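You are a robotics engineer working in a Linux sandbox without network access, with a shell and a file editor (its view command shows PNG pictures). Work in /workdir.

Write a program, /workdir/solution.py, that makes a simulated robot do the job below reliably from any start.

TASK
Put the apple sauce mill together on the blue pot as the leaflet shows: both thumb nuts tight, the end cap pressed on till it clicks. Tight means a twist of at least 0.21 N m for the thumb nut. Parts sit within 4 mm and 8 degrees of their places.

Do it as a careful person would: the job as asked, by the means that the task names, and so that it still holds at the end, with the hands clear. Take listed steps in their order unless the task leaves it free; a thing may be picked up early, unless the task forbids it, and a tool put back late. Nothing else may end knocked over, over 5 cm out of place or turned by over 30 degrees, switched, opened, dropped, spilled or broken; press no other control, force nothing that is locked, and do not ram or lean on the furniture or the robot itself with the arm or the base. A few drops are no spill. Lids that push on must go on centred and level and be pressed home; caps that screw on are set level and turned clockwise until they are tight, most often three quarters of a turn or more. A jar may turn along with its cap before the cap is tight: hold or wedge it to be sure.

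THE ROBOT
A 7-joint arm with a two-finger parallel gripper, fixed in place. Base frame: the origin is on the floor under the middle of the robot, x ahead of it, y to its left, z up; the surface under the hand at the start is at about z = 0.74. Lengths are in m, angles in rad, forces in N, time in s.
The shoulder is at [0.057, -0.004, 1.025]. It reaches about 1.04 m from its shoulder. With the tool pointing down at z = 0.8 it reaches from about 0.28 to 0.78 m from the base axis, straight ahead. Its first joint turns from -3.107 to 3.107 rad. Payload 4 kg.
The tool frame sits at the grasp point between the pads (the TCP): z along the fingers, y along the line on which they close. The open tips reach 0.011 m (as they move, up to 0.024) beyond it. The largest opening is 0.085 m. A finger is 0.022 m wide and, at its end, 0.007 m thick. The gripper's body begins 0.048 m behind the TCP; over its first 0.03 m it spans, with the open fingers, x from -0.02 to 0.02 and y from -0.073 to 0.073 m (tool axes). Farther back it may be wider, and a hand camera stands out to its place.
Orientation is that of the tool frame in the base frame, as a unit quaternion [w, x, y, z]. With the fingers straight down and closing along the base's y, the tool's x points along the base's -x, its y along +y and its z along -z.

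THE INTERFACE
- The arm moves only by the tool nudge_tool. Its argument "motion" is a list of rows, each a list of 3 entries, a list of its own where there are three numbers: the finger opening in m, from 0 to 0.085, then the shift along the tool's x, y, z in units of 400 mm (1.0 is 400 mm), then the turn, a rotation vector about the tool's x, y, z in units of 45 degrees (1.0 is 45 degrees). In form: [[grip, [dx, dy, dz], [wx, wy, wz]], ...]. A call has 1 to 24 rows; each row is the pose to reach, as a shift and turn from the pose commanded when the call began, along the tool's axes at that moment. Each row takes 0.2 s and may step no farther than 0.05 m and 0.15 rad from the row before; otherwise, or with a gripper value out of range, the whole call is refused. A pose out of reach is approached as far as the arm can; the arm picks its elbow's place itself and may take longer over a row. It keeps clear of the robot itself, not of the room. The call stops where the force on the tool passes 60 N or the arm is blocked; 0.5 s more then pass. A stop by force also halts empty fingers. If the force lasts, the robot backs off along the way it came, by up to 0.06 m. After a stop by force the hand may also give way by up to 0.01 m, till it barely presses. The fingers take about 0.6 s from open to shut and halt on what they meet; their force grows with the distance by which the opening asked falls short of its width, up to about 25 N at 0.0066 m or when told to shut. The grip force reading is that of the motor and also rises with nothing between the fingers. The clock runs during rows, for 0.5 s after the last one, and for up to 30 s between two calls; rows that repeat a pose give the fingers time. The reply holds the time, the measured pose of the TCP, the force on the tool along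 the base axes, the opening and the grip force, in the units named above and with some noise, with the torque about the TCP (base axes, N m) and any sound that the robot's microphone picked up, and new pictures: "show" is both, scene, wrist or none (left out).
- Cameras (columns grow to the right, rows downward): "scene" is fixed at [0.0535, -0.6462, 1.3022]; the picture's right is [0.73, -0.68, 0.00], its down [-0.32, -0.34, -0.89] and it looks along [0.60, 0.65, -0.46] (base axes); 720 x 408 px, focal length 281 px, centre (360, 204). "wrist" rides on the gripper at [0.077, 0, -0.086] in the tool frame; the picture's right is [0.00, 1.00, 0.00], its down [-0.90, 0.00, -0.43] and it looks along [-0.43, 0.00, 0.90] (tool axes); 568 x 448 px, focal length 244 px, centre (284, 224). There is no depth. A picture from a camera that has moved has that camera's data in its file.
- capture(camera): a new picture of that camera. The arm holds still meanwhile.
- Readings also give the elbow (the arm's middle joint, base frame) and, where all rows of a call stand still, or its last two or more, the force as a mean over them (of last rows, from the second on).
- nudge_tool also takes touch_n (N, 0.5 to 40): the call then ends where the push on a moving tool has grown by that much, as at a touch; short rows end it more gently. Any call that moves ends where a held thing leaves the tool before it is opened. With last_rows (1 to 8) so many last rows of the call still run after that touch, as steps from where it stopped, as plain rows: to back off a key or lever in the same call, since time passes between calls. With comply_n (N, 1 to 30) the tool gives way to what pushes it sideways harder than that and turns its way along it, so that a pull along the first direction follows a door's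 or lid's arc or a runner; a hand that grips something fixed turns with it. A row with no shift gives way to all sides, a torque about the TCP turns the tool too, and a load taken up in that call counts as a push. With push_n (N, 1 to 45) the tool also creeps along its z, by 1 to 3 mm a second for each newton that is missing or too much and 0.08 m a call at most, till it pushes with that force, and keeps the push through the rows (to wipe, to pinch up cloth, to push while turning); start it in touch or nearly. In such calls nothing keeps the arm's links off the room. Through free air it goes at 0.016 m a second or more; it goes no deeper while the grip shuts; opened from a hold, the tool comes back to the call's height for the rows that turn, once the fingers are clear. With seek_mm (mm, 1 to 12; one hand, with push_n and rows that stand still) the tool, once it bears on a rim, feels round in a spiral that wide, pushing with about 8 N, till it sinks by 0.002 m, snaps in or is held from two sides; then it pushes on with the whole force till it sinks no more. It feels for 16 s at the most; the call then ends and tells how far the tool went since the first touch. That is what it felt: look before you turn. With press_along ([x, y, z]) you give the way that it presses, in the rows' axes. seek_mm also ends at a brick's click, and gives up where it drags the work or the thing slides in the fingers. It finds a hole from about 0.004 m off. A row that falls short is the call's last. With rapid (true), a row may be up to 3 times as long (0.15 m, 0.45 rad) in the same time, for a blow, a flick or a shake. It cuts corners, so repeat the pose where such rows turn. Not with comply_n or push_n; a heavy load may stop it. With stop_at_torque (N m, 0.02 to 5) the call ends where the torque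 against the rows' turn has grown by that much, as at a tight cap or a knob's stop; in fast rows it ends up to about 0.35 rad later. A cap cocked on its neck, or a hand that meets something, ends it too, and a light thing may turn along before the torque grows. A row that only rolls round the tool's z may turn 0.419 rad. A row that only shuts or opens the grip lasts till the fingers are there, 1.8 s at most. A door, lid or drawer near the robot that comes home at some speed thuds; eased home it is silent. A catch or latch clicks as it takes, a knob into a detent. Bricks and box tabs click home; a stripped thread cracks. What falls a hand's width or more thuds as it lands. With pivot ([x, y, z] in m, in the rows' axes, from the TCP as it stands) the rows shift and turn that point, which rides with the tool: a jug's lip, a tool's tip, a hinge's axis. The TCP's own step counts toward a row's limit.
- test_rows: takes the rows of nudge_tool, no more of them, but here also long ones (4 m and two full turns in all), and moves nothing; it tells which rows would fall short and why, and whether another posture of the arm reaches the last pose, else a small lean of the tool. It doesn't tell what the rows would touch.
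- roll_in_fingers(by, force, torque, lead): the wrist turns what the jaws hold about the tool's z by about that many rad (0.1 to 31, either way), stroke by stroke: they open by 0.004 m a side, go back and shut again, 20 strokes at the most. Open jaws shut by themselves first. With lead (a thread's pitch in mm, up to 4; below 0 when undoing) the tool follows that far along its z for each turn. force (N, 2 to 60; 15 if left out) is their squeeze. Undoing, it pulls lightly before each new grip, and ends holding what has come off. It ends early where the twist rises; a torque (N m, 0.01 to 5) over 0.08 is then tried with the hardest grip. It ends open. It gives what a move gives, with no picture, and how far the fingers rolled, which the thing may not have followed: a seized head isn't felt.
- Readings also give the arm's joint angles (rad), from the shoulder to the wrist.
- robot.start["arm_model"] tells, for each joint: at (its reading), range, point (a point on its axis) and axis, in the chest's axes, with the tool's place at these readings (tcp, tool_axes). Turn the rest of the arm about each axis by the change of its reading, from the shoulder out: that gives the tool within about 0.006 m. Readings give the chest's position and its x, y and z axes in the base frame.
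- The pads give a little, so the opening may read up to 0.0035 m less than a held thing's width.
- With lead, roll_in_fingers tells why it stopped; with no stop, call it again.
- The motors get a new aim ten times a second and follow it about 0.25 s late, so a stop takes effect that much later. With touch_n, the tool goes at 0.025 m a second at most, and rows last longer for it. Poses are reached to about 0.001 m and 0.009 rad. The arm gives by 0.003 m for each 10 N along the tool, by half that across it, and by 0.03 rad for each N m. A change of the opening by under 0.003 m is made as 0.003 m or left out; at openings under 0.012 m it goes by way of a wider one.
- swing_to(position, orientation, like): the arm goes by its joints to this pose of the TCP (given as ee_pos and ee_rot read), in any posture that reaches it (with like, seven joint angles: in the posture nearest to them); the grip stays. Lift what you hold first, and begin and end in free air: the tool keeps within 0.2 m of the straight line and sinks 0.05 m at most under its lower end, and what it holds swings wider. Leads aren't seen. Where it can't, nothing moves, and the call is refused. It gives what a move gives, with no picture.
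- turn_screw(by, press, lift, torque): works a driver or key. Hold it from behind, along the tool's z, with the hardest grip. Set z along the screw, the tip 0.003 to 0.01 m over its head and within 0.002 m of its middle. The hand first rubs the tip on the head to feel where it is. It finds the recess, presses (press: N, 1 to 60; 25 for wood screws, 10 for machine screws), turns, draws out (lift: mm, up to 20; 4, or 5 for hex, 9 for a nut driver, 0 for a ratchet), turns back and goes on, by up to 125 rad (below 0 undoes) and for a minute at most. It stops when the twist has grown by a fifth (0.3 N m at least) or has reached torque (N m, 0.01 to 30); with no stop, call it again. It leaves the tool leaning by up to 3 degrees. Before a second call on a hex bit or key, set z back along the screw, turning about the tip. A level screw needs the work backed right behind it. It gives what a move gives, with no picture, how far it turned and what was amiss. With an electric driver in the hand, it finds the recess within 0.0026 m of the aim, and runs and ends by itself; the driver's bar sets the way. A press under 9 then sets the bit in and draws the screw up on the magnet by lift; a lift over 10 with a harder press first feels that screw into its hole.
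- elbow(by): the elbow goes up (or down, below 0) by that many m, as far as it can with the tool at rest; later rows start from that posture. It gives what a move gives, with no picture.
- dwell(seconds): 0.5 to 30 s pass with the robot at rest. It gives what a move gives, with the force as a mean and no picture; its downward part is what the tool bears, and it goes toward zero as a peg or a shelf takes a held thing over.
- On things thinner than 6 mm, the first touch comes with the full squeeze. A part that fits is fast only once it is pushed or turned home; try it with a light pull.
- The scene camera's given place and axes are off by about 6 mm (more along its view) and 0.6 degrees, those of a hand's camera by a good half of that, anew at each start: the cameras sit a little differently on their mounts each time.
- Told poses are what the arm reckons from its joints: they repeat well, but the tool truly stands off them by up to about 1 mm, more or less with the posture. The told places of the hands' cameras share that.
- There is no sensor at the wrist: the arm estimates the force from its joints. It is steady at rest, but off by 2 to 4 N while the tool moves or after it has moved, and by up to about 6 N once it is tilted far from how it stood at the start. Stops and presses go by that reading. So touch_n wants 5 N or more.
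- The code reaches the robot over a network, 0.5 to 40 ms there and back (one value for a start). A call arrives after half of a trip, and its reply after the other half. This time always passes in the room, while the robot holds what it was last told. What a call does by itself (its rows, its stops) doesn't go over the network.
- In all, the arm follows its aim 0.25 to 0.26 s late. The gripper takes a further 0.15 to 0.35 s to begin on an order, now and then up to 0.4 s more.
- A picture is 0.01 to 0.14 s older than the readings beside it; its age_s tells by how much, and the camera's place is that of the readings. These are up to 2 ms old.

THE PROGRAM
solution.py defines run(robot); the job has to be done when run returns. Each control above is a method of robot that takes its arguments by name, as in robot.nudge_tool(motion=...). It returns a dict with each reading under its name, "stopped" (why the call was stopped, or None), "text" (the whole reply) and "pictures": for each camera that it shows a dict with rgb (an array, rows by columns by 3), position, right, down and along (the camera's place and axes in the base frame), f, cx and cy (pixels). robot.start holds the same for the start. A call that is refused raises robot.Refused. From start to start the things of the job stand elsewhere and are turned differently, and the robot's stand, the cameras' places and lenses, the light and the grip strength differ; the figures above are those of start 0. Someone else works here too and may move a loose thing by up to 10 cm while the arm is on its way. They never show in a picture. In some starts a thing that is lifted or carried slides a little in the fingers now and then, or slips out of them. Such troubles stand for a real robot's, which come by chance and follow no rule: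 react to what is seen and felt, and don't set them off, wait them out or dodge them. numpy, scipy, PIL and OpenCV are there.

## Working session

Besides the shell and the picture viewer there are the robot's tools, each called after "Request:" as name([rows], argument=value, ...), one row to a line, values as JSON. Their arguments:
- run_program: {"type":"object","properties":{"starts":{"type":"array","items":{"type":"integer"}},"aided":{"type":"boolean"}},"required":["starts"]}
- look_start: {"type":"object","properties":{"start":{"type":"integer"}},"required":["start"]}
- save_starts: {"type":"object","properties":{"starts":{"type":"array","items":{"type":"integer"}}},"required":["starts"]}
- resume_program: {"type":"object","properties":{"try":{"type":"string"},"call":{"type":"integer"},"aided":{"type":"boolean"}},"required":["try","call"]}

Start 0 reads:
clock: 0.0
ee_pos: [0.4578, 0.0361, 1.0284]
ee_rot: [-0.001, 0.0, 1.0, 0.0]
ft_force: [0.0, 0.0, 0.0]
wrist_torque: [0.0, 0.0, 0.0]
grip_width: 0.0851
grasp_force: 0.2
joint angles: [-0.674, 0.447, -1.121, 1.613, 0.412, 1.344, 2.637]
elbow: [0.193, -0.1169, 1.407]
chest position: [-0.0, -0.0001, 1.0247]
chest axes: [[1.0, 0.0004, 0.0], [-0.0004, 1.0, 0.0], [0.0, 0.0, 1.0]]
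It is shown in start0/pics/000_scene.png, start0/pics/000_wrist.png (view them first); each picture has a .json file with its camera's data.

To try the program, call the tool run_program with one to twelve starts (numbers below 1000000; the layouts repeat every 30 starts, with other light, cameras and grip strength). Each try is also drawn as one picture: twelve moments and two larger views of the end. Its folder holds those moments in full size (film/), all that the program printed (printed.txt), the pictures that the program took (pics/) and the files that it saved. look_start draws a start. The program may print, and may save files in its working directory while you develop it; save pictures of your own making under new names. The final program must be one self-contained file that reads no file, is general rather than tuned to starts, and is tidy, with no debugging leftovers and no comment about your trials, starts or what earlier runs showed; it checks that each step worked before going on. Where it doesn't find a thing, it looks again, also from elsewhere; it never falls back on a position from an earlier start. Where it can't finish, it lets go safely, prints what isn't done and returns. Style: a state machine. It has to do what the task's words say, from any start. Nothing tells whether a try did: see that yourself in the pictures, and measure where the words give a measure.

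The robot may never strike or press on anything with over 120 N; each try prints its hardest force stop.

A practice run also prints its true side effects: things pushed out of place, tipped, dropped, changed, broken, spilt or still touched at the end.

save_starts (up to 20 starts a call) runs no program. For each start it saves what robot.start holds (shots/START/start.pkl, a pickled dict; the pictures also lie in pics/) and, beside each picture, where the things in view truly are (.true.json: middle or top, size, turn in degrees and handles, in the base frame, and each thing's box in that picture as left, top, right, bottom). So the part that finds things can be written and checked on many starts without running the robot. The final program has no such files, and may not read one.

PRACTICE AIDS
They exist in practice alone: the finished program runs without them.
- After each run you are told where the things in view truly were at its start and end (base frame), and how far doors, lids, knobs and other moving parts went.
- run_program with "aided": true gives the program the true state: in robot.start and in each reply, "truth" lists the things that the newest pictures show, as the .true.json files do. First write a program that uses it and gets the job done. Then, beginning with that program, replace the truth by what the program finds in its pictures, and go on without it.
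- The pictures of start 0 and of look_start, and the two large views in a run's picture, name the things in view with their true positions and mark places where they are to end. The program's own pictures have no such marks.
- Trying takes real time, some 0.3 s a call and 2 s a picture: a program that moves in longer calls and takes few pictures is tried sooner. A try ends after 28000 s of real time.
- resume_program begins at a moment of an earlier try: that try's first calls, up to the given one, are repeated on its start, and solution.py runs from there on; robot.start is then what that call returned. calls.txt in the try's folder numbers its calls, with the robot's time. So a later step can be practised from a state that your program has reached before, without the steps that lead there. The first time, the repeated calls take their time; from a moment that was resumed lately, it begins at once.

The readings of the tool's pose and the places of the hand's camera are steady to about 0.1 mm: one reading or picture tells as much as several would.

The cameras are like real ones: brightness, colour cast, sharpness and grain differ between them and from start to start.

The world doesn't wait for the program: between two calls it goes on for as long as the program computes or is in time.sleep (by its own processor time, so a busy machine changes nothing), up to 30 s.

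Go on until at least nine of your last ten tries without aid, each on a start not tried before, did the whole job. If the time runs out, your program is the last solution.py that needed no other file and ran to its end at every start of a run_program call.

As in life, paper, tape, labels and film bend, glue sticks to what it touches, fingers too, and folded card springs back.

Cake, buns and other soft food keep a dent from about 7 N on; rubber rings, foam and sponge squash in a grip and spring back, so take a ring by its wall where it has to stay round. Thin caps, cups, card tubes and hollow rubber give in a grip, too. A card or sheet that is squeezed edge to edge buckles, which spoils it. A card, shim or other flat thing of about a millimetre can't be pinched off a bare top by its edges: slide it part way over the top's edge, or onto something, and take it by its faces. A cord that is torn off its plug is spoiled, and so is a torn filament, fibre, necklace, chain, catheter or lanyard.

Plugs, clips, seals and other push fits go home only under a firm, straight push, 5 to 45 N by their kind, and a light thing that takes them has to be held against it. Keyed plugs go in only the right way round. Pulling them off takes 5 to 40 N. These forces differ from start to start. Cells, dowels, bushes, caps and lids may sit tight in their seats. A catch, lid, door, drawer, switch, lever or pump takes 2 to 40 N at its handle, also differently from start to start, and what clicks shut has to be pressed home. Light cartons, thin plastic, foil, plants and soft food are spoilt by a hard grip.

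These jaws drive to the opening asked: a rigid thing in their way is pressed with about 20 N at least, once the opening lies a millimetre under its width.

```bash
cd /workdir; ls -laR . | head -50; cat start0/pics/*.json; nproc; free -g
```

```text
.:
total 16
drwxr-xr-x  4 agent agent 4096 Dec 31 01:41 .
drwxr-xr-x 22 root  root  4096 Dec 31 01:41 ..
drwxr-xr-x  2 agent agent 4096 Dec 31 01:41 pics
drwxr-xr-x  3 agent agent 4096 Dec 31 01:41 start0

./pics:
total 8
drwxr-xr-x 2 agent agent 4096 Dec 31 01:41 .
drwxr-xr-x 4 agent agent 4096 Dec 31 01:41 ..

./start0:
total 12
drwxr-xr-x 3 agent agent 4096 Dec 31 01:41 .
drwxr-xr-x 4 agent agent 4096 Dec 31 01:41 ..
drwxr-xr-x 2 agent agent 4096 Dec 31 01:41 pics

./start0/pics:
total 852
drwxr-xr-x 2 agent agent   4096 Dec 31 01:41 .
drwxr-xr-x 3 agent agent   4096 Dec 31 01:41 ..
-rw-r--r-- 1 agent agent    199 Jan  1  1970 000_scene.json
-rw-r--r-- 1 agent agent 443955 Jan  1  1970 000_scene.png
-rw-r--r-- 1 agent agent    197 Jan  1  1970 000_wrist.json
-rw-r--r-- 1 agent agent 408482 Jan  1  1970 000_wrist.png
{"position": [0.0535, -0.6462, 1.3022], "right": [0.7346, -0.6785, 0.0], "down": [-0.3154, -0.3415, -0.8854], "along": [0.6007, 0.6504, -0.4649], "f": 281.2, "cx": 360.0, "cy": 204.0, "age_s": 0.107}{"position": [0.3816, 0.0373, 1.1142], "right": [0.0005, 1.0, -0.0001], "down": [0.9027, -0.0004, 0.4302], "along": [0.4302, -0.0002, -0.9027], "f": 244.1, "cx": 284.0, "cy": 224.0, "age_s": 0.126}2
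               total        used        free      shared  buff/cache   available
Mem:               3           0           3           0           0           3
Swap:              0           0           0
```

View /workdir/start0/pics/000_scene.png

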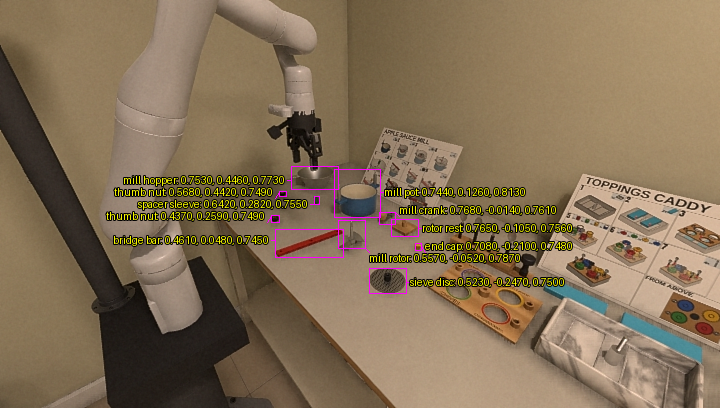

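View /workdir/start0/pics/000_wrist.png

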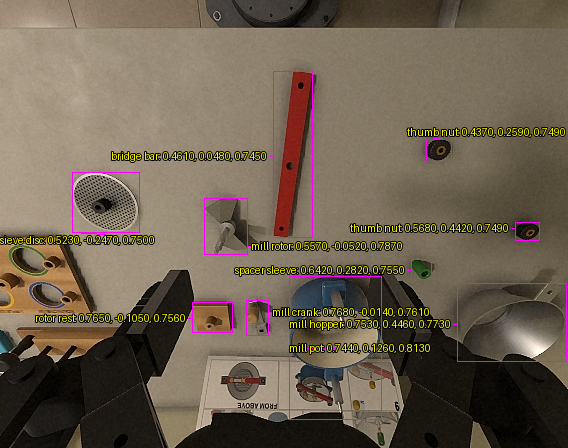

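Request:
save_starts(starts=[0,1,2,3,4,5,6,7,8,9,10,11,12,13,14,15,16,17,18,19])

```text
shots/0: start.pkl, pics/000_scene.true.json, pics/000_wrist.true.json
shots/1: start.pkl, pics/000_scene.true.json, pics/000_wrist.true.json
shots/2: start.pkl, pics/000_scene.true.json, pics/000_wrist.true.json
shots/3: start.pkl, pics/000_scene.true.json, pics/000_wrist.true.json
shots/4: start.pkl, pics/000_scene.true.json, pics/000_wrist.true.json
shots/5: start.pkl, pics/000_scene.true.json, pics/000_wrist.true.json
shots/6: start.pkl, pics/000_scene.true.json, pics/000_wrist.true.json
shots/7: start.pkl, pics/000_scene.true.json, pics/000_wrist.true.json
shots/8: start.pkl, pics/000_scene.true.json, pics/000_wrist.true.json
shots/9: start.pkl, pics/000_scene.true.json, pics/000_wrist.true.json
shots/10: start.pkl, pics/000_scene.true.json, pics/000_wrist.true.json
shots/11: start.pkl, pics/000_scene.true.json, pics/000_wrist.true.json
shots/12: start.pkl, pics/000_scene.true.json, pics/000_wrist.true.json
shots/13: start.pkl, pics/000_scene.true.json, pics/000_wrist.true.json
shots/14: start.pkl, pics/000_scene.true.json, pics/000_wrist.true.json
shots/15: start.pkl, pics/000_scene.true.json, pics/000_wrist.true.json
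shots/16: start.pkl, pics/000_scene.true.json, pics/000_wrist.true.json
shots/17: start.pkl, pics/000_scene.true.json, pics/000_wrist.true.json
shots/18: start.pkl, pics/000_scene.true.json, pics/000_wrist.true.json
shots/19: start.pkl, pics/000_scene.true.json, pics/000_wrist.true.json
```

Request:
look_start(start=1)

```text
clock: 0.0
ee_pos: [0.4752, 0.2345, 1.0128]
ee_rot: [0.0, -0.001, 1.0, 0.0]
ft_force: [0.0, 0.0, 0.0]
wrist_torque: [0.0, 0.0, 0.0]
grip_width: 0.0852
grasp_force: 0.0
joint angles: [0.194, 0.478, -0.506, 1.405, 0.232, 1.318, 2.433]
elbow: [0.249, 0.0309, 1.4001]
chest position: [-0.0001, 0.0, 1.0248]
chest axes: [[1.0, 0.0004, 0.0], [-0.0004, 1.0, 0.0], [0.0, 0.0, 1.0]]
pictures: runs/002_start1/pics/000_scene.png, runs/002_start1/pics/000_wrist.png
```

```bash
cd /workdir; ls -R shots/0 runs; cat shots/0/pics/000_wrist.true.json; echo; cat shots/0/pics/000_scene.true.json; python3 -c "
import pickle
d=pickle.load(open('shots/0/start.pkl','rb'))
for k,v in d.items():
    if k!='pictures': print(k,':',v)
print({k:{a:(b if a!='rgb' else b.shape) for a,b in v.items()} for k,v in d['pictures'].items()})
"; python3 -V; python3 -c "import cv2,scipy,numpy;print(cv2.__version__,scipy.__version__,numpy.__version__)"; pip list 2>/dev/null
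```

```text
runs:
002_start1

runs/002_start1:
pics

runs/002_start1/pics:
000_scene.json
000_scene.png
000_wrist.json
000_wrist.png

shots/0:
pics
start.pkl

shots/0/pics:
000_scene.json
000_scene.png
000_scene.true.json
000_wrist.json
000_wrist.png
000_wrist.true.json
{"time_s": 0.0, "things": [{"name": "mill pot", "centre": [0.744, 0.126, 0.813], "size": [0.238, 0.156, 0.147], "yaw": 5.0, "tilt": 0, "foot_top_z": [0.74, 0.887], "box": [289, 276, 381, 419]}, {"name": "mill hopper", "centre": [0.753, 0.446, 0.773], "size": [0.238, 0.174, 0.066], "yaw": 169.0, "tilt": 0, "foot_top_z": [0.74, 0.806], "box": [457, 283, 566, 361]}, {"name": "sieve disc", "centre": [0.523, -0.247, 0.75], "size": [0.102, 0.102, 0.02], "yaw": 115.0, "tilt": 0, "foot_top_z": [0.74, 0.76], "box": [72, 172, 139, 232]}, {"name": "mill rotor", "centre": [0.557, -0.052, 0.787], "size": [0.094, 0.048, 0.095], "yaw": -170.0, "tilt": 0, "foot_top_z": [0.74, 0.835], "box": [204, 198, 247, 254]}, {"name": "spacer sleeve", "centre": [0.642, 0.282, 0.755], "size": [0.022, 0.021, 0.03], "yaw": 8.0, "tilt": 0, "foot_top_z": [0.74, 0.77], "box": [411, 259, 431, 279]}, {"name": "bridge bar", "centre": [0.461, 0.048, 0.745], "size": [0.238, 0.024, 0.01], "yaw": 173.0, "tilt": 0, "foot_top_z": [0.74, 0.75], "box": [273, 71, 312, 237]}, {"name": "mill crank", "centre": [0.768, -0.014, 0.761], "size": [0.087, 0.024, 0.042], "yaw": -168.0, "tilt": 0, "foot_top_z": [0.74, 0.782], "box": [246, 300, 268, 335]}, {"name": "thumb nut", "centre": [0.568, 0.442, 0.749], "size": [0.028, 0.028, 0.018], "yaw": -31.0, "tilt": 0, "foot_top_z": [0.74, 0.758], "box": [515, 222, 539, 240]}, {"name": "thumb nut", "centre": [0.437, 0.259, 0.749], "size": [0.028, 0.028, 0.018], "yaw": -161.0, "tilt": 0, "foot_top_z": [0.74, 0.758],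 "box": [426, 139, 451, 161]}, {"name": "end cap", "centre": [0.708, -0.21, 0.748], "size": [0.021, 0.021, 0.016], "yaw": -94.0, "tilt": 0, "foot_top_z": [0.74, 0.756]}, {"name": "rotor rest", "centre": [0.765, -0.105, 0.756], "size": [0.07, 0.07, 0.032], "yaw": -90.0, "tilt": 0, "foot_top_z": [0.74, 0.772], "box": [192, 302, 232, 332]}]}
{"time_s": 0.0, "things": [{"name": "mill pot", "centre": [0.744, 0.126, 0.813], "size": [0.238, 0.156, 0.147], "yaw": 5.0, "tilt": 0, "foot_top_z": [0.74, 0.887], "box": [334, 169, 380, 217]}, {"name": "mill hopper", "centre": [0.753, 0.446, 0.773], "size": [0.238, 0.174, 0.066], "yaw": 169.0, "tilt": 0, "foot_top_z": [0.74, 0.806], "box": [291, 166, 338, 189]}, {"name": "sieve disc", "centre": [0.523, -0.247, 0.75], "size": [0.102, 0.102, 0.02], "yaw": 115.0, "tilt": 0, "foot_top_z": [0.74, 0.76], "box": [369, 268, 406, 293]}, {"name": "mill rotor", "centre": [0.557, -0.052, 0.787], "size": [0.094, 0.048, 0.095], "yaw": -170.0, "tilt": 0, "foot_top_z": [0.74, 0.835], "box": [338, 220, 365, 248]}, {"name": "spacer sleeve", "centre": [0.642, 0.282, 0.755], "size": [0.022, 0.021, 0.03], "yaw": 8.0, "tilt": 0, "foot_top_z": [0.74, 0.77], "box": [314, 196, 319, 204]}, {"name": "bridge bar", "centre": [0.461, 0.048, 0.745], "size": [0.238, 0.024, 0.01], "yaw": 173.0, "tilt": 0, "foot_top_z": [0.74, 0.75], "box": [275, 229, 343, 257]}, {"name": "mill crank", "centre": [0.768, -0.014, 0.761], "size": [0.087, 0.024, 0.042], "yaw": -168.0, "tilt": 0, "foot_top_z": [0.74, 0.782], "box": [379, 212, 395, 224]}, {"name": "thumb nut", "centre": [0.568, 0.442, 0.749], "size": [0.028, 0.028, 0.018], "yaw": -31.0, "tilt": 0, "foot_top_z": [0.74, 0.758], "box": [279, 191, 286, 196]}, {"name": "thumb nut", "centre": [0.437, 0.259, 0.749], "size": [0.028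, 0.028, 0.018], "yaw": -161.0, "tilt": 0, "foot_top_z": [0.74, 0.758], "box": [271, 215, 279, 222]}, {"name": "end cap", "centre": [0.708, -0.21, 0.748], "size": [0.021, 0.021, 0.016], "yaw": -94.0, "tilt": 0, "foot_top_z": [0.74, 0.756], "box": [415, 243, 421, 250]}, {"name": "rotor rest", "centre": [0.765, -0.105, 0.756], "size": [0.07, 0.07, 0.032], "yaw": -90.0, "tilt": 0, "foot_top_z": [0.74, 0.772], "box": [391, 219, 418, 236]}]}stopped : None
text : clock: 0.0
ee_pos: [0.4578, 0.0361, 1.0284]
ee_rot: [-0.001, 0.0, 1.0, 0.0]
ft_force: [0.0, 0.0, 0.0]
wrist_torque: [0.0, 0.0, 0.0]
grip_width: 0.0851
grasp_force: 0.2
joint angles: [-0.674, 0.447, -1.121, 1.613, 0.412, 1.344, 2.637]
elbow: [0.193, -0.1169, 1.407]
chest position: [-0.0, -0.0001, 1.0247]
chest axes: [[1.0, 0.0004, 0.0], [-0.0004, 1.0, 0.0], [0.0, 0.0, 1.0]]
clock : 0.0
ee_pos : [0.4578, 0.0361, 1.0284]
ee_rot : [-0.001, 0.0, 1.0, 0.0]
ft_force : [0.0, 0.0, 0.0]
wrist_torque : [0.0, 0.0, 0.0]
grip_width : 0.0851
grasp_force : 0.2
joint angles : [-0.674, 0.447, -1.121, 1.613, 0.412, 1.344, 2.637]
elbow : [0.193, -0.1169, 1.407]
chest position : [-0.0, -0.0001, 1.0247]
chest axes : [[1.0, 0.0004, 0.0], [-0.0004, 1.0, 0.0], [0.0, 0.0, 1.0]]
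arm_model : {'at': [-0.67387, 0.44715, -1.12068, 1.61356, 0.4112, 1.34338, 2.63737], 'range': [[-3.05433, 3.05433], [-2.19911, 2.19911], [-3.05433, 3.05433], [0.03491, 2.53073], [-3.05433, 3.05433], [-2.04204, 2.04204], [-3.05433, 3.05433]], 'point': [[0.06, 0.0, -0.1284], [0.0566, -0.0042, 0.0], [0.1238, -0.066, 0.1897], [0.1925, -0.1173, 0.3819], [0.368, -0.014, 0.3371], [0.4583, 0.0359, 0.3131], [0.4581, 0.036, 0.1457]], 'axis': [[0.0, 0.0, 1.0], [0.624, 0.7814, 0.0], [-0.3379, 0.2699, -0.9017], [-0.3629, 0.8466, 0.3894], [-0.8532, -0.4699, 0.2265], [-0.4824, 0.8759, 0.0001], [0.001, 0.0005, 1.0]], 'slides': [False, False, False, False, False, False, False], 'tcp': [0.4579, 0.0359, 0.0036], 'tool_axes': [[-1.0, 0.0008, 0.001], [0.0008, 1.0, -0.0005], [-0.001, -0.0005, -1.0]]}
{'scene': {'position': array([ 0.0535, -0.6462,  1.3022]), 'right': array([ 0.7346, -0.6785,  0.    ]), 'down': array([-0.3154, -0.3415, -0.8854]), 'along': array([ 0.6007,  0.6504, -0.4649]), 'f': 281.2, 'cx': 360.0, 'cy': 204.0, 'age_s': 0.107, 'rgb': (408, 720, 3)}, 'wrist': {'position': array([0.3816, 0.0373, 1.1142]), 'right': array([ 5.e-04,  1.e+00, -1.e-04]), 'down': array([ 9.027e-01, -4.000e-04,  4.302e-01]), 'along': array([ 4.302e-01, -2.000e-04, -9.027e-01]), 'f': 244.1, 'cx': 284.0, 'cy': 224.0, 'age_s': 0.126, 'rgb': (448, 568, 3)}}
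Python 3.13.15
4.12.0 1.16.1 2.3.5
```

View /workdir/runs/002_start1/pics/000_scene.png

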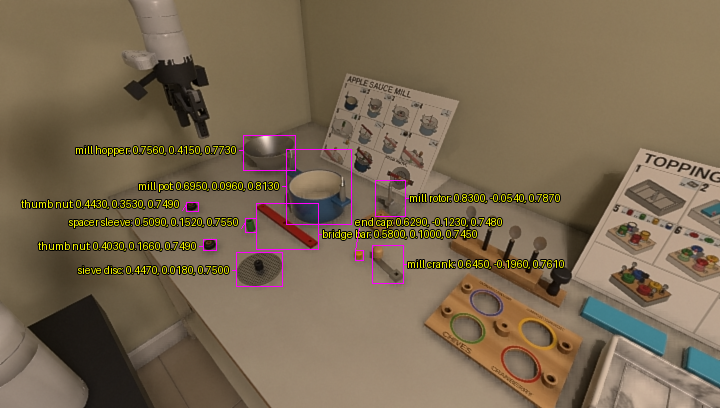

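View /workdir/runs/002_start1/pics/000_wrist.png

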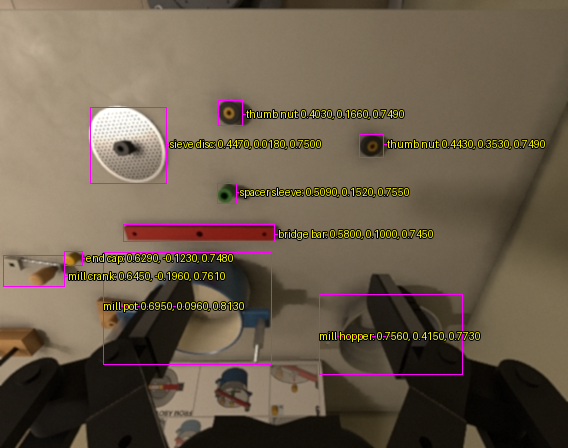

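Request:
save_starts(starts=[20,21,22,23,24,25,26,27,28,29])

```text
shots/20: start.pkl, pics/000_scene.true.json, pics/000_wrist.true.json
shots/21: start.pkl, pics/000_scene.true.json, pics/000_wrist.true.json
shots/22: start.pkl, pics/000_scene.true.json, pics/000_wrist.true.json
shots/23: start.pkl, pics/000_scene.true.json, pics/000_wrist.true.json
shots/24: start.pkl, pics/000_scene.true.json, pics/000_wrist.true.json
shots/25: start.pkl, pics/000_scene.true.json, pics/000_wrist.true.json
shots/26: start.pkl, pics/000_scene.true.json, pics/000_wrist.true.json
shots/27: start.pkl, pics/000_scene.true.json, pics/000_wrist.true.json
shots/28: start.pkl, pics/000_scene.true.json, pics/000_wrist.true.json
shots/29: start.pkl, pics/000_scene.true.json, pics/000_wrist.true.json
```

```bash
cd /workdir; cat > tab.py <<'E'
import json,pickle,numpy as np
for s in range(30):
    T={}
    for c in('scene','wrist'):
        for t in json.load(open(f'shots/{s}/pics/000_{c}.true.json'))['things']:
            T[(t['name'],tuple(t['centre']))]=t
    d=pickle.load(open(f'shots/{s}/start.pkl','rb'))
    print('==',s,d['ee_pos'],d['ee_rot'],d['chest position'],d['pictures']['scene']['position'],d['pictures']['scene']['f'],d['pictures']['wrist']['f'],d['pictures']['wrist']['rgb'].shape)
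    for k in sorted(T):
        t=T[k];print('   ',t['name'],t['centre'],t['size'],t['yaw'],t['tilt'],t['foot_top_z'],[x for x in t if x not in('name','centre','size','yaw','tilt','foot_top_z','box')])
E
python3 tab.py | head -150
```

```text
== 0 [0.4578, 0.0361, 1.0284] [-0.001, 0.0, 1.0, 0.0] [-0.0, -0.0001, 1.0247] [ 0.0535 -0.6462  1.3022] 281.2 244.1 (448, 568, 3)
    bridge bar [0.461, 0.048, 0.745] [0.238, 0.024, 0.01] 173.0 0 [0.74, 0.75] []
    end cap [0.708, -0.21, 0.748] [0.021, 0.021, 0.016] -94.0 0 [0.74, 0.756] []
    mill crank [0.768, -0.014, 0.761] [0.087, 0.024, 0.042] -168.0 0 [0.74, 0.782] []
    mill hopper [0.753, 0.446, 0.773] [0.238, 0.174, 0.066] 169.0 0 [0.74, 0.806] []
    mill pot [0.744, 0.126, 0.813] [0.238, 0.156, 0.147] 5.0 0 [0.74, 0.887] []
    mill rotor [0.557, -0.052, 0.787] [0.094, 0.048, 0.095] -170.0 0 [0.74, 0.835] []
    rotor rest [0.765, -0.105, 0.756] [0.07, 0.07, 0.032] -90.0 0 [0.74, 0.772] []
    sieve disc [0.523, -0.247, 0.75] [0.102, 0.102, 0.02] 115.0 0 [0.74, 0.76] []
    spacer sleeve [0.642, 0.282, 0.755] [0.022, 0.021, 0.03] 8.0 0 [0.74, 0.77] []
    thumb nut [0.437, 0.259, 0.749] [0.028, 0.028, 0.018] -161.0 0 [0.74, 0.758] []
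    thumb nut [0.568, 0.442, 0.749] [0.028, 0.028, 0.018] -31.0 0 [0.74, 0.758] []
== 1 [0.4752, 0.2345, 1.0128] [0.0, -0.001, 1.0, 0.0] [-0.0001, 0.0, 1.0248] [ 0.2235 -0.4968  1.3015] 326.2 244.1 (448, 568, 3)
    bridge bar [0.58, 0.1, 0.745] [0.238, 0.024, 0.01] -90.0 0 [0.74, 0.75] []
    end cap [0.629, -0.123, 0.748] [0.021, 0.021, 0.016] 96.0 0 [0.74, 0.756] []
    mill crank [0.645, -0.196, 0.761] [0.087, 0.024, 0.042] 80.0 0 [0.74, 0.782] []
    mill hopper [0.756, 0.415, 0.773] [0.238, 0.174, 0.066] -87.0 0 [0.74, 0.806] []
    mill pot [0.695, 0.096, 0.813] [0.238, 0.156, 0.147] -91.0 0 [0.74, 0.887] []
    mill rotor [0.83, -0.054, 0.787] [0.094, 0.048, 0.095] 72.0 0 [0.74, 0.835] []
    sieve disc [0.447, 0.018, 0.75] [0.102, 0.102, 0.02] 31.0 0 [0.74, 0.76] []
    spacer sleeve [0.509, 0.152, 0.755] [0.022, 0.021, 0.03] -125.0 0 [0.74, 0.77] []
    thumb nut [0.403, 0.166, 0.749] [0.028, 0.028, 0.018] 150.0 0 [0.74, 0.758] []
    thumb nut [0.443, 0.353, 0.749] [0.028, 0.028, 0.018] 110.0 0 [0.74, 0.758] []
== 2 [0.4155, -0.1963, 1.0852] [0.0, -0.001, 1.0, 0.001] [-0.0001, 0.0004, 1.0247] [ 0.0513 -0.4952  1.3015] 297.2 244.1 (448, 568, 3)
    bridge bar [0.383, 0.11, 0.745] [0.238, 0.024, 0.01] 96.0 0 [0.74, 0.75] []
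    end cap [0.456, -0.159, 0.748] [0.021, 0.021, 0.016] 41.0 0 [0.74, 0.756] []
    mill crank [0.666, -0.211, 0.761] [0.087, 0.024, 0.042] 36.0 0 [0.74, 0.782] []
    mill hopper [0.651, 0.424, 0.773] [0.238, 0.174, 0.066] -78.0 0 [0.74, 0.806] []
    mill pot [0.69, 0.099, 0.813] [0.238, 0.156, 0.147] 139.0 0 [0.74, 0.887] []
    mill rotor [0.658, -0.128, 0.781] [0.094, 0.048, 0.095] -118.0 33 [0.718, 0.844] []
    sieve disc [0.58, -0.105, 0.75] [0.102, 0.102, 0.02] -90.0 0 [0.74, 0.76] []
    spacer sleeve [0.513, 0.453, 0.755] [0.022, 0.021, 0.03] 20.0 0 [0.74, 0.77] []
    thumb nut [0.45, 0.161, 0.749] [0.028, 0.028, 0.018] -79.0 0 [0.74, 0.758] []
    thumb nut [0.455, 0.461, 0.749] [0.028, 0.028, 0.018] -71.0 0 [0.74, 0.758] []
== 3 [0.4527, 0.0777, 1.0772] [0.0, -0.001, 1.0, 0.0] [-0.0001, 0.0001, 1.0248] [ 0.3979 -0.6455  1.3018] 218.8 244.1 (448, 568, 3)
    bridge bar [0.478, 0.043, 0.745] [0.238, 0.024, 0.01] -143.0 0 [0.74, 0.75] []
    end cap [0.615, -0.182, 0.748] [0.021, 0.021, 0.016] 172.0 0 [0.74, 0.756] []
    mill crank [0.633, -0.316, 0.761] [0.087, 0.024, 0.042] -83.0 0 [0.74, 0.782] []
    mill hopper [0.781, 0.427, 0.773] [0.238, 0.174, 0.066] 11.0 0 [0.74, 0.806] []
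    mill pot [0.697, 0.047, 0.813] [0.238, 0.156, 0.147] -91.0 0 [0.74, 0.887] []
    mill rotor [0.726, -0.241, 0.781] [0.094, 0.048, 0.095] -157.0 32 [0.718, 0.844] []
    sieve disc [0.471, -0.168, 0.75] [0.102, 0.102, 0.02] -87.0 0 [0.74, 0.76] []
    spacer sleeve [0.606, 0.324, 0.755] [0.022, 0.021, 0.03] -111.0 0 [0.74, 0.77] []
    thumb nut [0.49, 0.214, 0.749] [0.028, 0.028, 0.018] -136.0 0 [0.74, 0.758] []
    thumb nut [0.514, 0.389, 0.749] [0.028, 0.028, 0.018] -105.0 0 [0.74, 0.758] []
== 4 [0.4363, 0.3312, 1.0633] [-0.001, 0.0, 1.0, -0.001] [0.0002, 0.0001, 1.0247] [ 0.3995 -0.4957  1.4616] 250.6 244.1 (448, 568, 3)
    bridge bar [0.515, 0.282, 0.745] [0.238, 0.024, 0.01] -110.0 0 [0.74, 0.75] []
    end cap [0.606, -0.01, 0.748] [0.021, 0.021, 0.016] 21.0 0 [0.74, 0.756] []
    mill crank [0.571, -0.175, 0.761] [0.087, 0.024, 0.042] 167.0 0 [0.74, 0.782] []
    mill hopper [0.725, 0.511, 0.773] [0.238, 0.174, 0.066] -84.0 0 [0.74, 0.806] []
    mill pot [0.711, 0.232, 0.813] [0.238, 0.156, 0.147] 98.0 0 [0.74, 0.887] []
    mill rotor [0.554, -0.065, 0.781] [0.094, 0.048, 0.095] 87.0 38 [0.72, 0.843] []
    sieve disc [0.502, -0.049, 0.75] [0.102, 0.102, 0.02] -120.0 0 [0.74, 0.76] []
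    spacer sleeve [0.487, 0.528, 0.755] [0.022, 0.021, 0.03] 126.0 0 [0.74, 0.77] []
    thumb nut [0.594, 0.466, 0.749] [0.028, 0.028, 0.018] 174.0 0 [0.74, 0.758] []
    thumb nut [0.841, 0.312, 0.749] [0.028, 0.028, 0.018] 128.0 0 [0.74, 0.758] []
== 5 [0.4871, 0.2413, 1.0614] [0.0, -0.001, 1.0, 0.0] [0.0001, -0.0001, 1.0249] [ 0.2243 -0.6478  1.3018] 273.6 244.1 (448, 568, 3)
    bridge bar [0.508, 0.167, 0.745] [0.238, 0.024, 0.01] 71.0 0 [0.74, 0.75] []
    end cap [0.72, -0.106, 0.748] [0.021, 0.021, 0.016] 95.0 0 [0.74, 0.756] []
    mill crank [0.698, -0.034, 0.761] [0.087, 0.024, 0.042] -18.0 0 [0.74, 0.782] []
    mill hopper [0.778, 0.448, 0.773] [0.238, 0.174, 0.066] 95.0 0 [0.74, 0.806] []
    mill pot [0.757, 0.152, 0.813] [0.238, 0.156, 0.147] -79.0 0 [0.74, 0.887] []
    mill rotor [0.628, -0.215, 0.79] [0.094, 0.048, 0.095] -12.0 0 [0.743, 0.838] []
    sieve disc [0.619, -0.175, 0.75] [0.102, 0.102, 0.02] 166.0 0 [0.74, 0.76] []
    spacer sleeve [0.578, 0.389, 0.755] [0.022, 0.021, 0.03] 138.0 0 [0.74, 0.77] []
    thumb nut [0.485, 0.351, 0.749] [0.028, 0.028, 0.018] 33.0 0 [0.74, 0.758] []
    thumb nut [0.614, 0.036, 0.749] [0.028, 0.028, 0.018] -40.0 0 [0.74, 0.758] []
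== 6 [0.4398, -0.1351, 1.0746] [0.001, -0.001, 1.0, 0.0] [0.0001, 0.0, 1.0249] [0.2207 0.4965 1.4604] 250.3 244.1 (448, 568, 3)
    bridge bar [0.535, 0.2, 0.745] [0.238, 0.024, 0.01] -94.0 0 [0.74, 0.75] []
    end cap [0.749, -0.241, 0.748] [0.021, 0.021, 0.016] 157.0 0 [0.74, 0.756] []
    mill crank [0.547, -0.255, 0.761] [0.087, 0.024, 0.042] 15.0 0 [0.74, 0.782] []
    mill hopper [0.773, 0.467, 0.773] [0.238, 0.174, 0.066] -86.0 0 [0.74, 0.806] []
    mill pot [0.755, 0.15, 0.813] [0.238, 0.156, 0.147] -90.0 0 [0.74, 0.887] []
    mill rotor [0.615, 0.104, 0.787] [0.094, 0.048, 0.095] 52.0 0 [0.74, 0.835] []
    sieve disc [0.604, -0.12, 0.75] [0.102, 0.102, 0.02] -117.0 0 [0.74, 0.76] []
    spacer sleeve [0.647, 0.199, 0.755] [0.022, 0.021, 0.03] -58.0 0 [0.74, 0.77] []
    thumb nut [0.584, 0.489, 0.749] [0.028, 0.028, 0.018] 140.0 0 [0.74, 0.758] []
    thumb nut [0.637, 0.405, 0.749] [0.028, 0.028, 0.018] -128.0 0 [0.74, 0.758] []
== 7 [0.3083, 0.3262, 1.0437] [0.0, 0.0, 1.0, 0.0] [0.0001, 0.0001, 1.0249] [ 0.4037 -0.497   1.4616] 222.2 244.1 (448, 568, 3)
    bridge bar [0.446, 0.149, 0.745] [0.238, 0.024, 0.01] 83.0 0 [0.74, 0.75] []
    end cap [0.751, -0.276, 0.748] [0.021, 0.021, 0.016] 142.0 0 [0.74, 0.756] []
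    mill crank [0.593, -0.21, 0.761] [0.087, 0.024, 0.042] 114.0 0 [0.74, 0.782] []
    mill hopper [0.691, 0.405, 0.773] [0.238, 0.174, 0.066] -82.0 0 [0.74, 0.806] []
    mill pot [0.686, 0.049, 0.813] [0.238, 0.156, 0.147] -90.0 0 [0.74, 0.887] []
    mill rotor [0.447, -0.019, 0.787] [0.094, 0.048, 0.095] 89.0 0 [0.74, 0.835] []
    sieve disc [0.412, -0.116, 0.75] [0.102, 0.102, 0.02] -164.0 0 [0.74, 0.76] []
    spacer sleeve [0.504, 0.179, 0.755] [0.022, 0.021, 0.03] -102.0 0 [0.74, 0.77] []
    thumb nut [0.383, 0.282, 0.749] [0.028, 0.028, 0.018] -59.0 0 [0.74, 0.758] []
    thumb nut [0.568, 0.173, 0.749] [0.028, 0.028, 0.018] 46.0 0 [0.74, 0.758] []
== 8 [0.4313, 0.1615, 1.0264] [0.0, -0.001, 1.0, 0.0] [-0.0, -0.0, 1.0246] [ 0.0543 -0.6472  1.4622] 258.3 244.1 (448, 568, 3)
    bridge bar [0.486, 0.045, 0.745] [0.238, 0.024, 0.01] -89.0 0 [0.74, 0.75] []
    end cap [0.593, -0.155, 0.748] [0.021, 0.021, 0.016] -63.0 0 [0.74, 0.756] []
    mill crank [0.391, -0.263, 0.761] [0.087, 0.024, 0.042] 114.0 0 [0.74, 0.782] []
    mill hopper [0.693, 0.461, 0.773] [0.238, 0.174, 0.066] 89.0 0 [0.74, 0.806] []
    mill pot [0.636, 0.106, 0.813] [0.238, 0.156, 0.147] -73.0 0 [0.74, 0.887] []
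    mill rotor [0.393, -0.149, 0.787] [0.094, 0.048, 0.095] 30.0 0 [0.74, 0.835] []
    sieve disc [0.368, 0.061, 0.75] [0.102, 0.102, 0.02] -59.0 0 [0.74, 0.76] []
    spacer sleeve [0.409, 0.33, 0.755] [0.022, 0.021, 0.03] 110.0 0 [0.74, 0.77] []
    thumb nut [0.48, 0.3, 0.749] [0.028, 0.028, 0.018] 123.0 0 [0.74, 0.758] []
    thumb nut [0.633, 0.306, 0.749] [0.028, 0.028, 0.018] -98.0 0 [0.74, 0.758] []
== 9 [0.4622, -0.1935, 1.0448] [0.0, 0.0, 1.0, 0.0] [-0.0002, -0.0, 1.0249] [ 0.4033 -0.6494  1.4602] 224.9 244.1 (448, 568, 3)
    bridge bar [0.422, -0.3, 0.745] [0.238, 0.024, 0.01] -120.0 0 [0.74, 0.75] []
    end cap [0.611, -0.562, 0.748] [0.021, 0.021, 0.016] 114.0 0 [0.74, 0.756] []
    mill crank [0.544, -0.476, 0.761] [0.087, 0.024, 0.042] -116.0 0 [0.74, 0.782] []
    mill hopper [0.663, 0.124, 0.773] [0.238, 0.174, 0.066] -89.0 0 [0.74, 0.806] []
    mill pot [0.644, -0.207, 0.813] [0.238, 0.156, 0.147] -96.0 0 [0.74, 0.887] []
    mill rotor [0.685, -0.52, 0.755] [0.094, 0.048, 0.095] -22.0 105 [0.716, 0.793] []
    rotor rest [0.642, -0.398, 0.756] [0.07, 0.07, 0.032] -84.0 0 [0.74, 0.772] []
    sieve disc [0.409, -0.563, 0.75] [0.102, 0.102, 0.02] 175.0 0 [0.74, 0.76] []
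    spacer sleeve [0.498, -0.095, 0.755] [0.022, 0.021, 0.03] 101.0 0 [0.74, 0.77] []
    thumb nut [0.326, -0.001, 0.749] [0.028, 0.028, 0.018] 175.0 0 [0.74, 0.758] []
    thumb nut [0.736, -0.039, 0.749] [0.028, 0.028, 0.018] 129.0 0 [0.74, 0.758] []
== 10 [0.3573, 0.2891, 1.109] [0.0, 0.0, 1.0, 0.001] [-0.0001, -0.0, 1.0248] [ 0.22   -0.4953  1.3016] 283.7 244.1 (448, 568, 3)
    bridge bar [0.415, 0.159, 0.745] [0.238, 0.024, 0.01] -117.0 0 [0.74, 0.75] []
    end cap [0.565, -0.175, 0.748] [0.021, 0.021, 0.016] 177.0 0 [0.74, 0.756] []
    mill crank [0.736, -0.205, 0.761] [0.087, 0.024, 0.042] 21.0 0 [0.74, 0.782] []
    mill hopper [0.736, 0.458, 0.773] [0.238, 0.174, 0.066] -85.0 0 [0.74, 0.806] []
    mill pot [0.576, 0.083, 0.813] [0.238, 0.156, 0.147] -90.0 0 [0.74, 0.887] []
    mill rotor [0.724, 0.135, 0.787] [0.094, 0.048, 0.095] 94.0 0 [0.74, 0.835] []
    sieve disc [0.459, -0.202, 0.75] [0.102, 0.102, 0.02] -141.0 0 [0.74, 0.76] []
    spacer sleeve [0.419, 0.384, 0.755] [0.022, 0.021, 0.03] 149.0 0 [0.74, 0.77] []
    thumb nut [0.473, 0.345, 0.749] [0.028, 0.028, 0.018] 159.0 0 [0.74, 0.758] []
    thumb nut [0.586, 0.335, 0.749] [0.028, 0.028, 0.018] -97.0 0 [0.74, 0.758] []
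== 11 [0.4497, 0.0961, 1.0731] [0.0, 0.001, 1.0, -0.001] [0.0, 0.0, 1.0249] [ 0.2212 -0.496   1.4608] 286.6 244.1 (448, 568, 3)
    bridge bar [0.466, -0.098, 0.745] [0.238, 0.024, 0.01] -56.0 0 [0.74, 0.75] []
    end cap [0.885, -0.36, 0.748] [0.021, 0.021, 0.016] -90.0 0 [0.74, 0.756] []
    mill crank [0.527, -0.382, 0.761] [0.087, 0.024, 0.042] 46.0 0 [0.74, 0.782] []
    mill hopper [0.753, 0.307, 0.773] [0.238, 0.174, 0.066] -91.0 0 [0.74, 0.806] []
    mill pot [0.734, 0.012, 0.813] [0.238, 0.156, 0.147] -95.0 0 [0.74, 0.887] []
    mill rotor [0.718, -0.291, 0.787] [0.094, 0.048, 0.095] -81.0 0 [0.74, 0.835] []
    sieve disc [0.617, -0.253, 0.75] [0.102, 0.102, 0.02] -179.0 0 [0.74, 0.76] []
    spacer sleeve [0.52, 0.129, 0.755] [0.022, 0.021, 0.03] 65.0 0 [0.74, 0.77] []
    thumb nut [0.546, 0.068, 0.749] [0.028, 0.028, 0.018] -53.0 0 [0.74, 0.758] []
    thumb nut [0.597, 0.009, 0.749] [0.028, 0.028, 0.018] 51.0 0 [0.74, 0.758] []
== 12 [0.5197, -0.1562, 1.0108] [-0.001, 0.0, 1.0, 0.0] [0.0, 0.0002, 1.0249] [0.2226 0.4967 1.3009] 266.3 244.1 (448, 568, 3)
    bridge bar [0.457, -0.147, 0.745] [0.238, 0.024, 0.01] 79.0 0 [0.74, 0.75] []
    caddy deck [0.615, -0.408, 0.754] [0.23, 0.172, 0.029] -90.0 0 [0.74, 0.769] []
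    end cap [0.722, -0.133, 0.748] [0.021, 0.021, 0.016] -25.0 0 [0.74, 0.756] []
    mill crank [0.562, -0.063, 0.761] [0.087, 0.024, 0.042] -74.0 0 [0.74, 0.782] []
    mill hopper [0.685, 0.468, 0.773] [0.238, 0.174, 0.066] -115.0 0 [0.74, 0.806] []
    mill pot [0.666, 0.151, 0.813] [0.238, 0.156, 0.147] -75.0 0 [0.74, 0.887] []
    mill rotor [0.605, -0.227, 0.787] [0.094, 0.048, 0.095] 125.0 0 [0.74, 0.835] []
    rotor rest [0.715, -0.055, 0.756] [0.07, 0.07, 0.032] -90.0 0 [0.74, 0.772] []
    sieve disc [0.417, 0.069, 0.75] [0.102, 0.102, 0.02] 158.0 0 [0.74, 0.76] []
    spacer sleeve [0.418, 0.375, 0.755] [0.022, 0.021, 0.03] -33.0 0 [0.74, 0.77] []
    spoon block [0.775, -0.345, 0.755] [0.25, 0.048, 0.03] -90.0 0 [0.74, 0.77] []
    thumb nut [0.489, 0.304, 0.749] [0.028, 0.028, 0.018] -47.0 0 [0.74, 0.758] []
    thumb nut [0.807, 0.152, 0.749] [0.028, 0.028, 0.018] 7.0 0 [0.74, 0.758] []
    topping spoon [0.775, -0.34, 0.809] [0.024, 0.011, 0.122] -90.0 0 [0.748, 0.87] []
    topping spoon [0.775, -0.29, 0.809] [0.024, 0.011, 0.122] -90.0 0 [0.748, 0.87] []Traceback (most recent call last):
  File "/workdir/tab.py", line 10, in <module>
    t=T[k];print('   ',t['name'],t['centre'],t['size'],t['yaw'],t['tilt'],t['foot_top_z'],[x for x in t if x not in('name','centre','size','yaw','tilt','foot_top_z','box')])
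           ~~~~~^^^^^^^^^^^^^^^^^^^^^^^^^^^^^^^^^^^^^^^^^^^^^^^^^^^^^^^^^^^^^^^^^^^^^^^^^^^^^^^^^^^^^^^^^^^^^^^^^^^^^^^^^^^^^^^^^^^^^^^^^^^^^^^^^^^^^^^^^^^^^^^^^^^^^^^^^^^^^
BrokenPipeError: [Errno 32] Broken pipe
```

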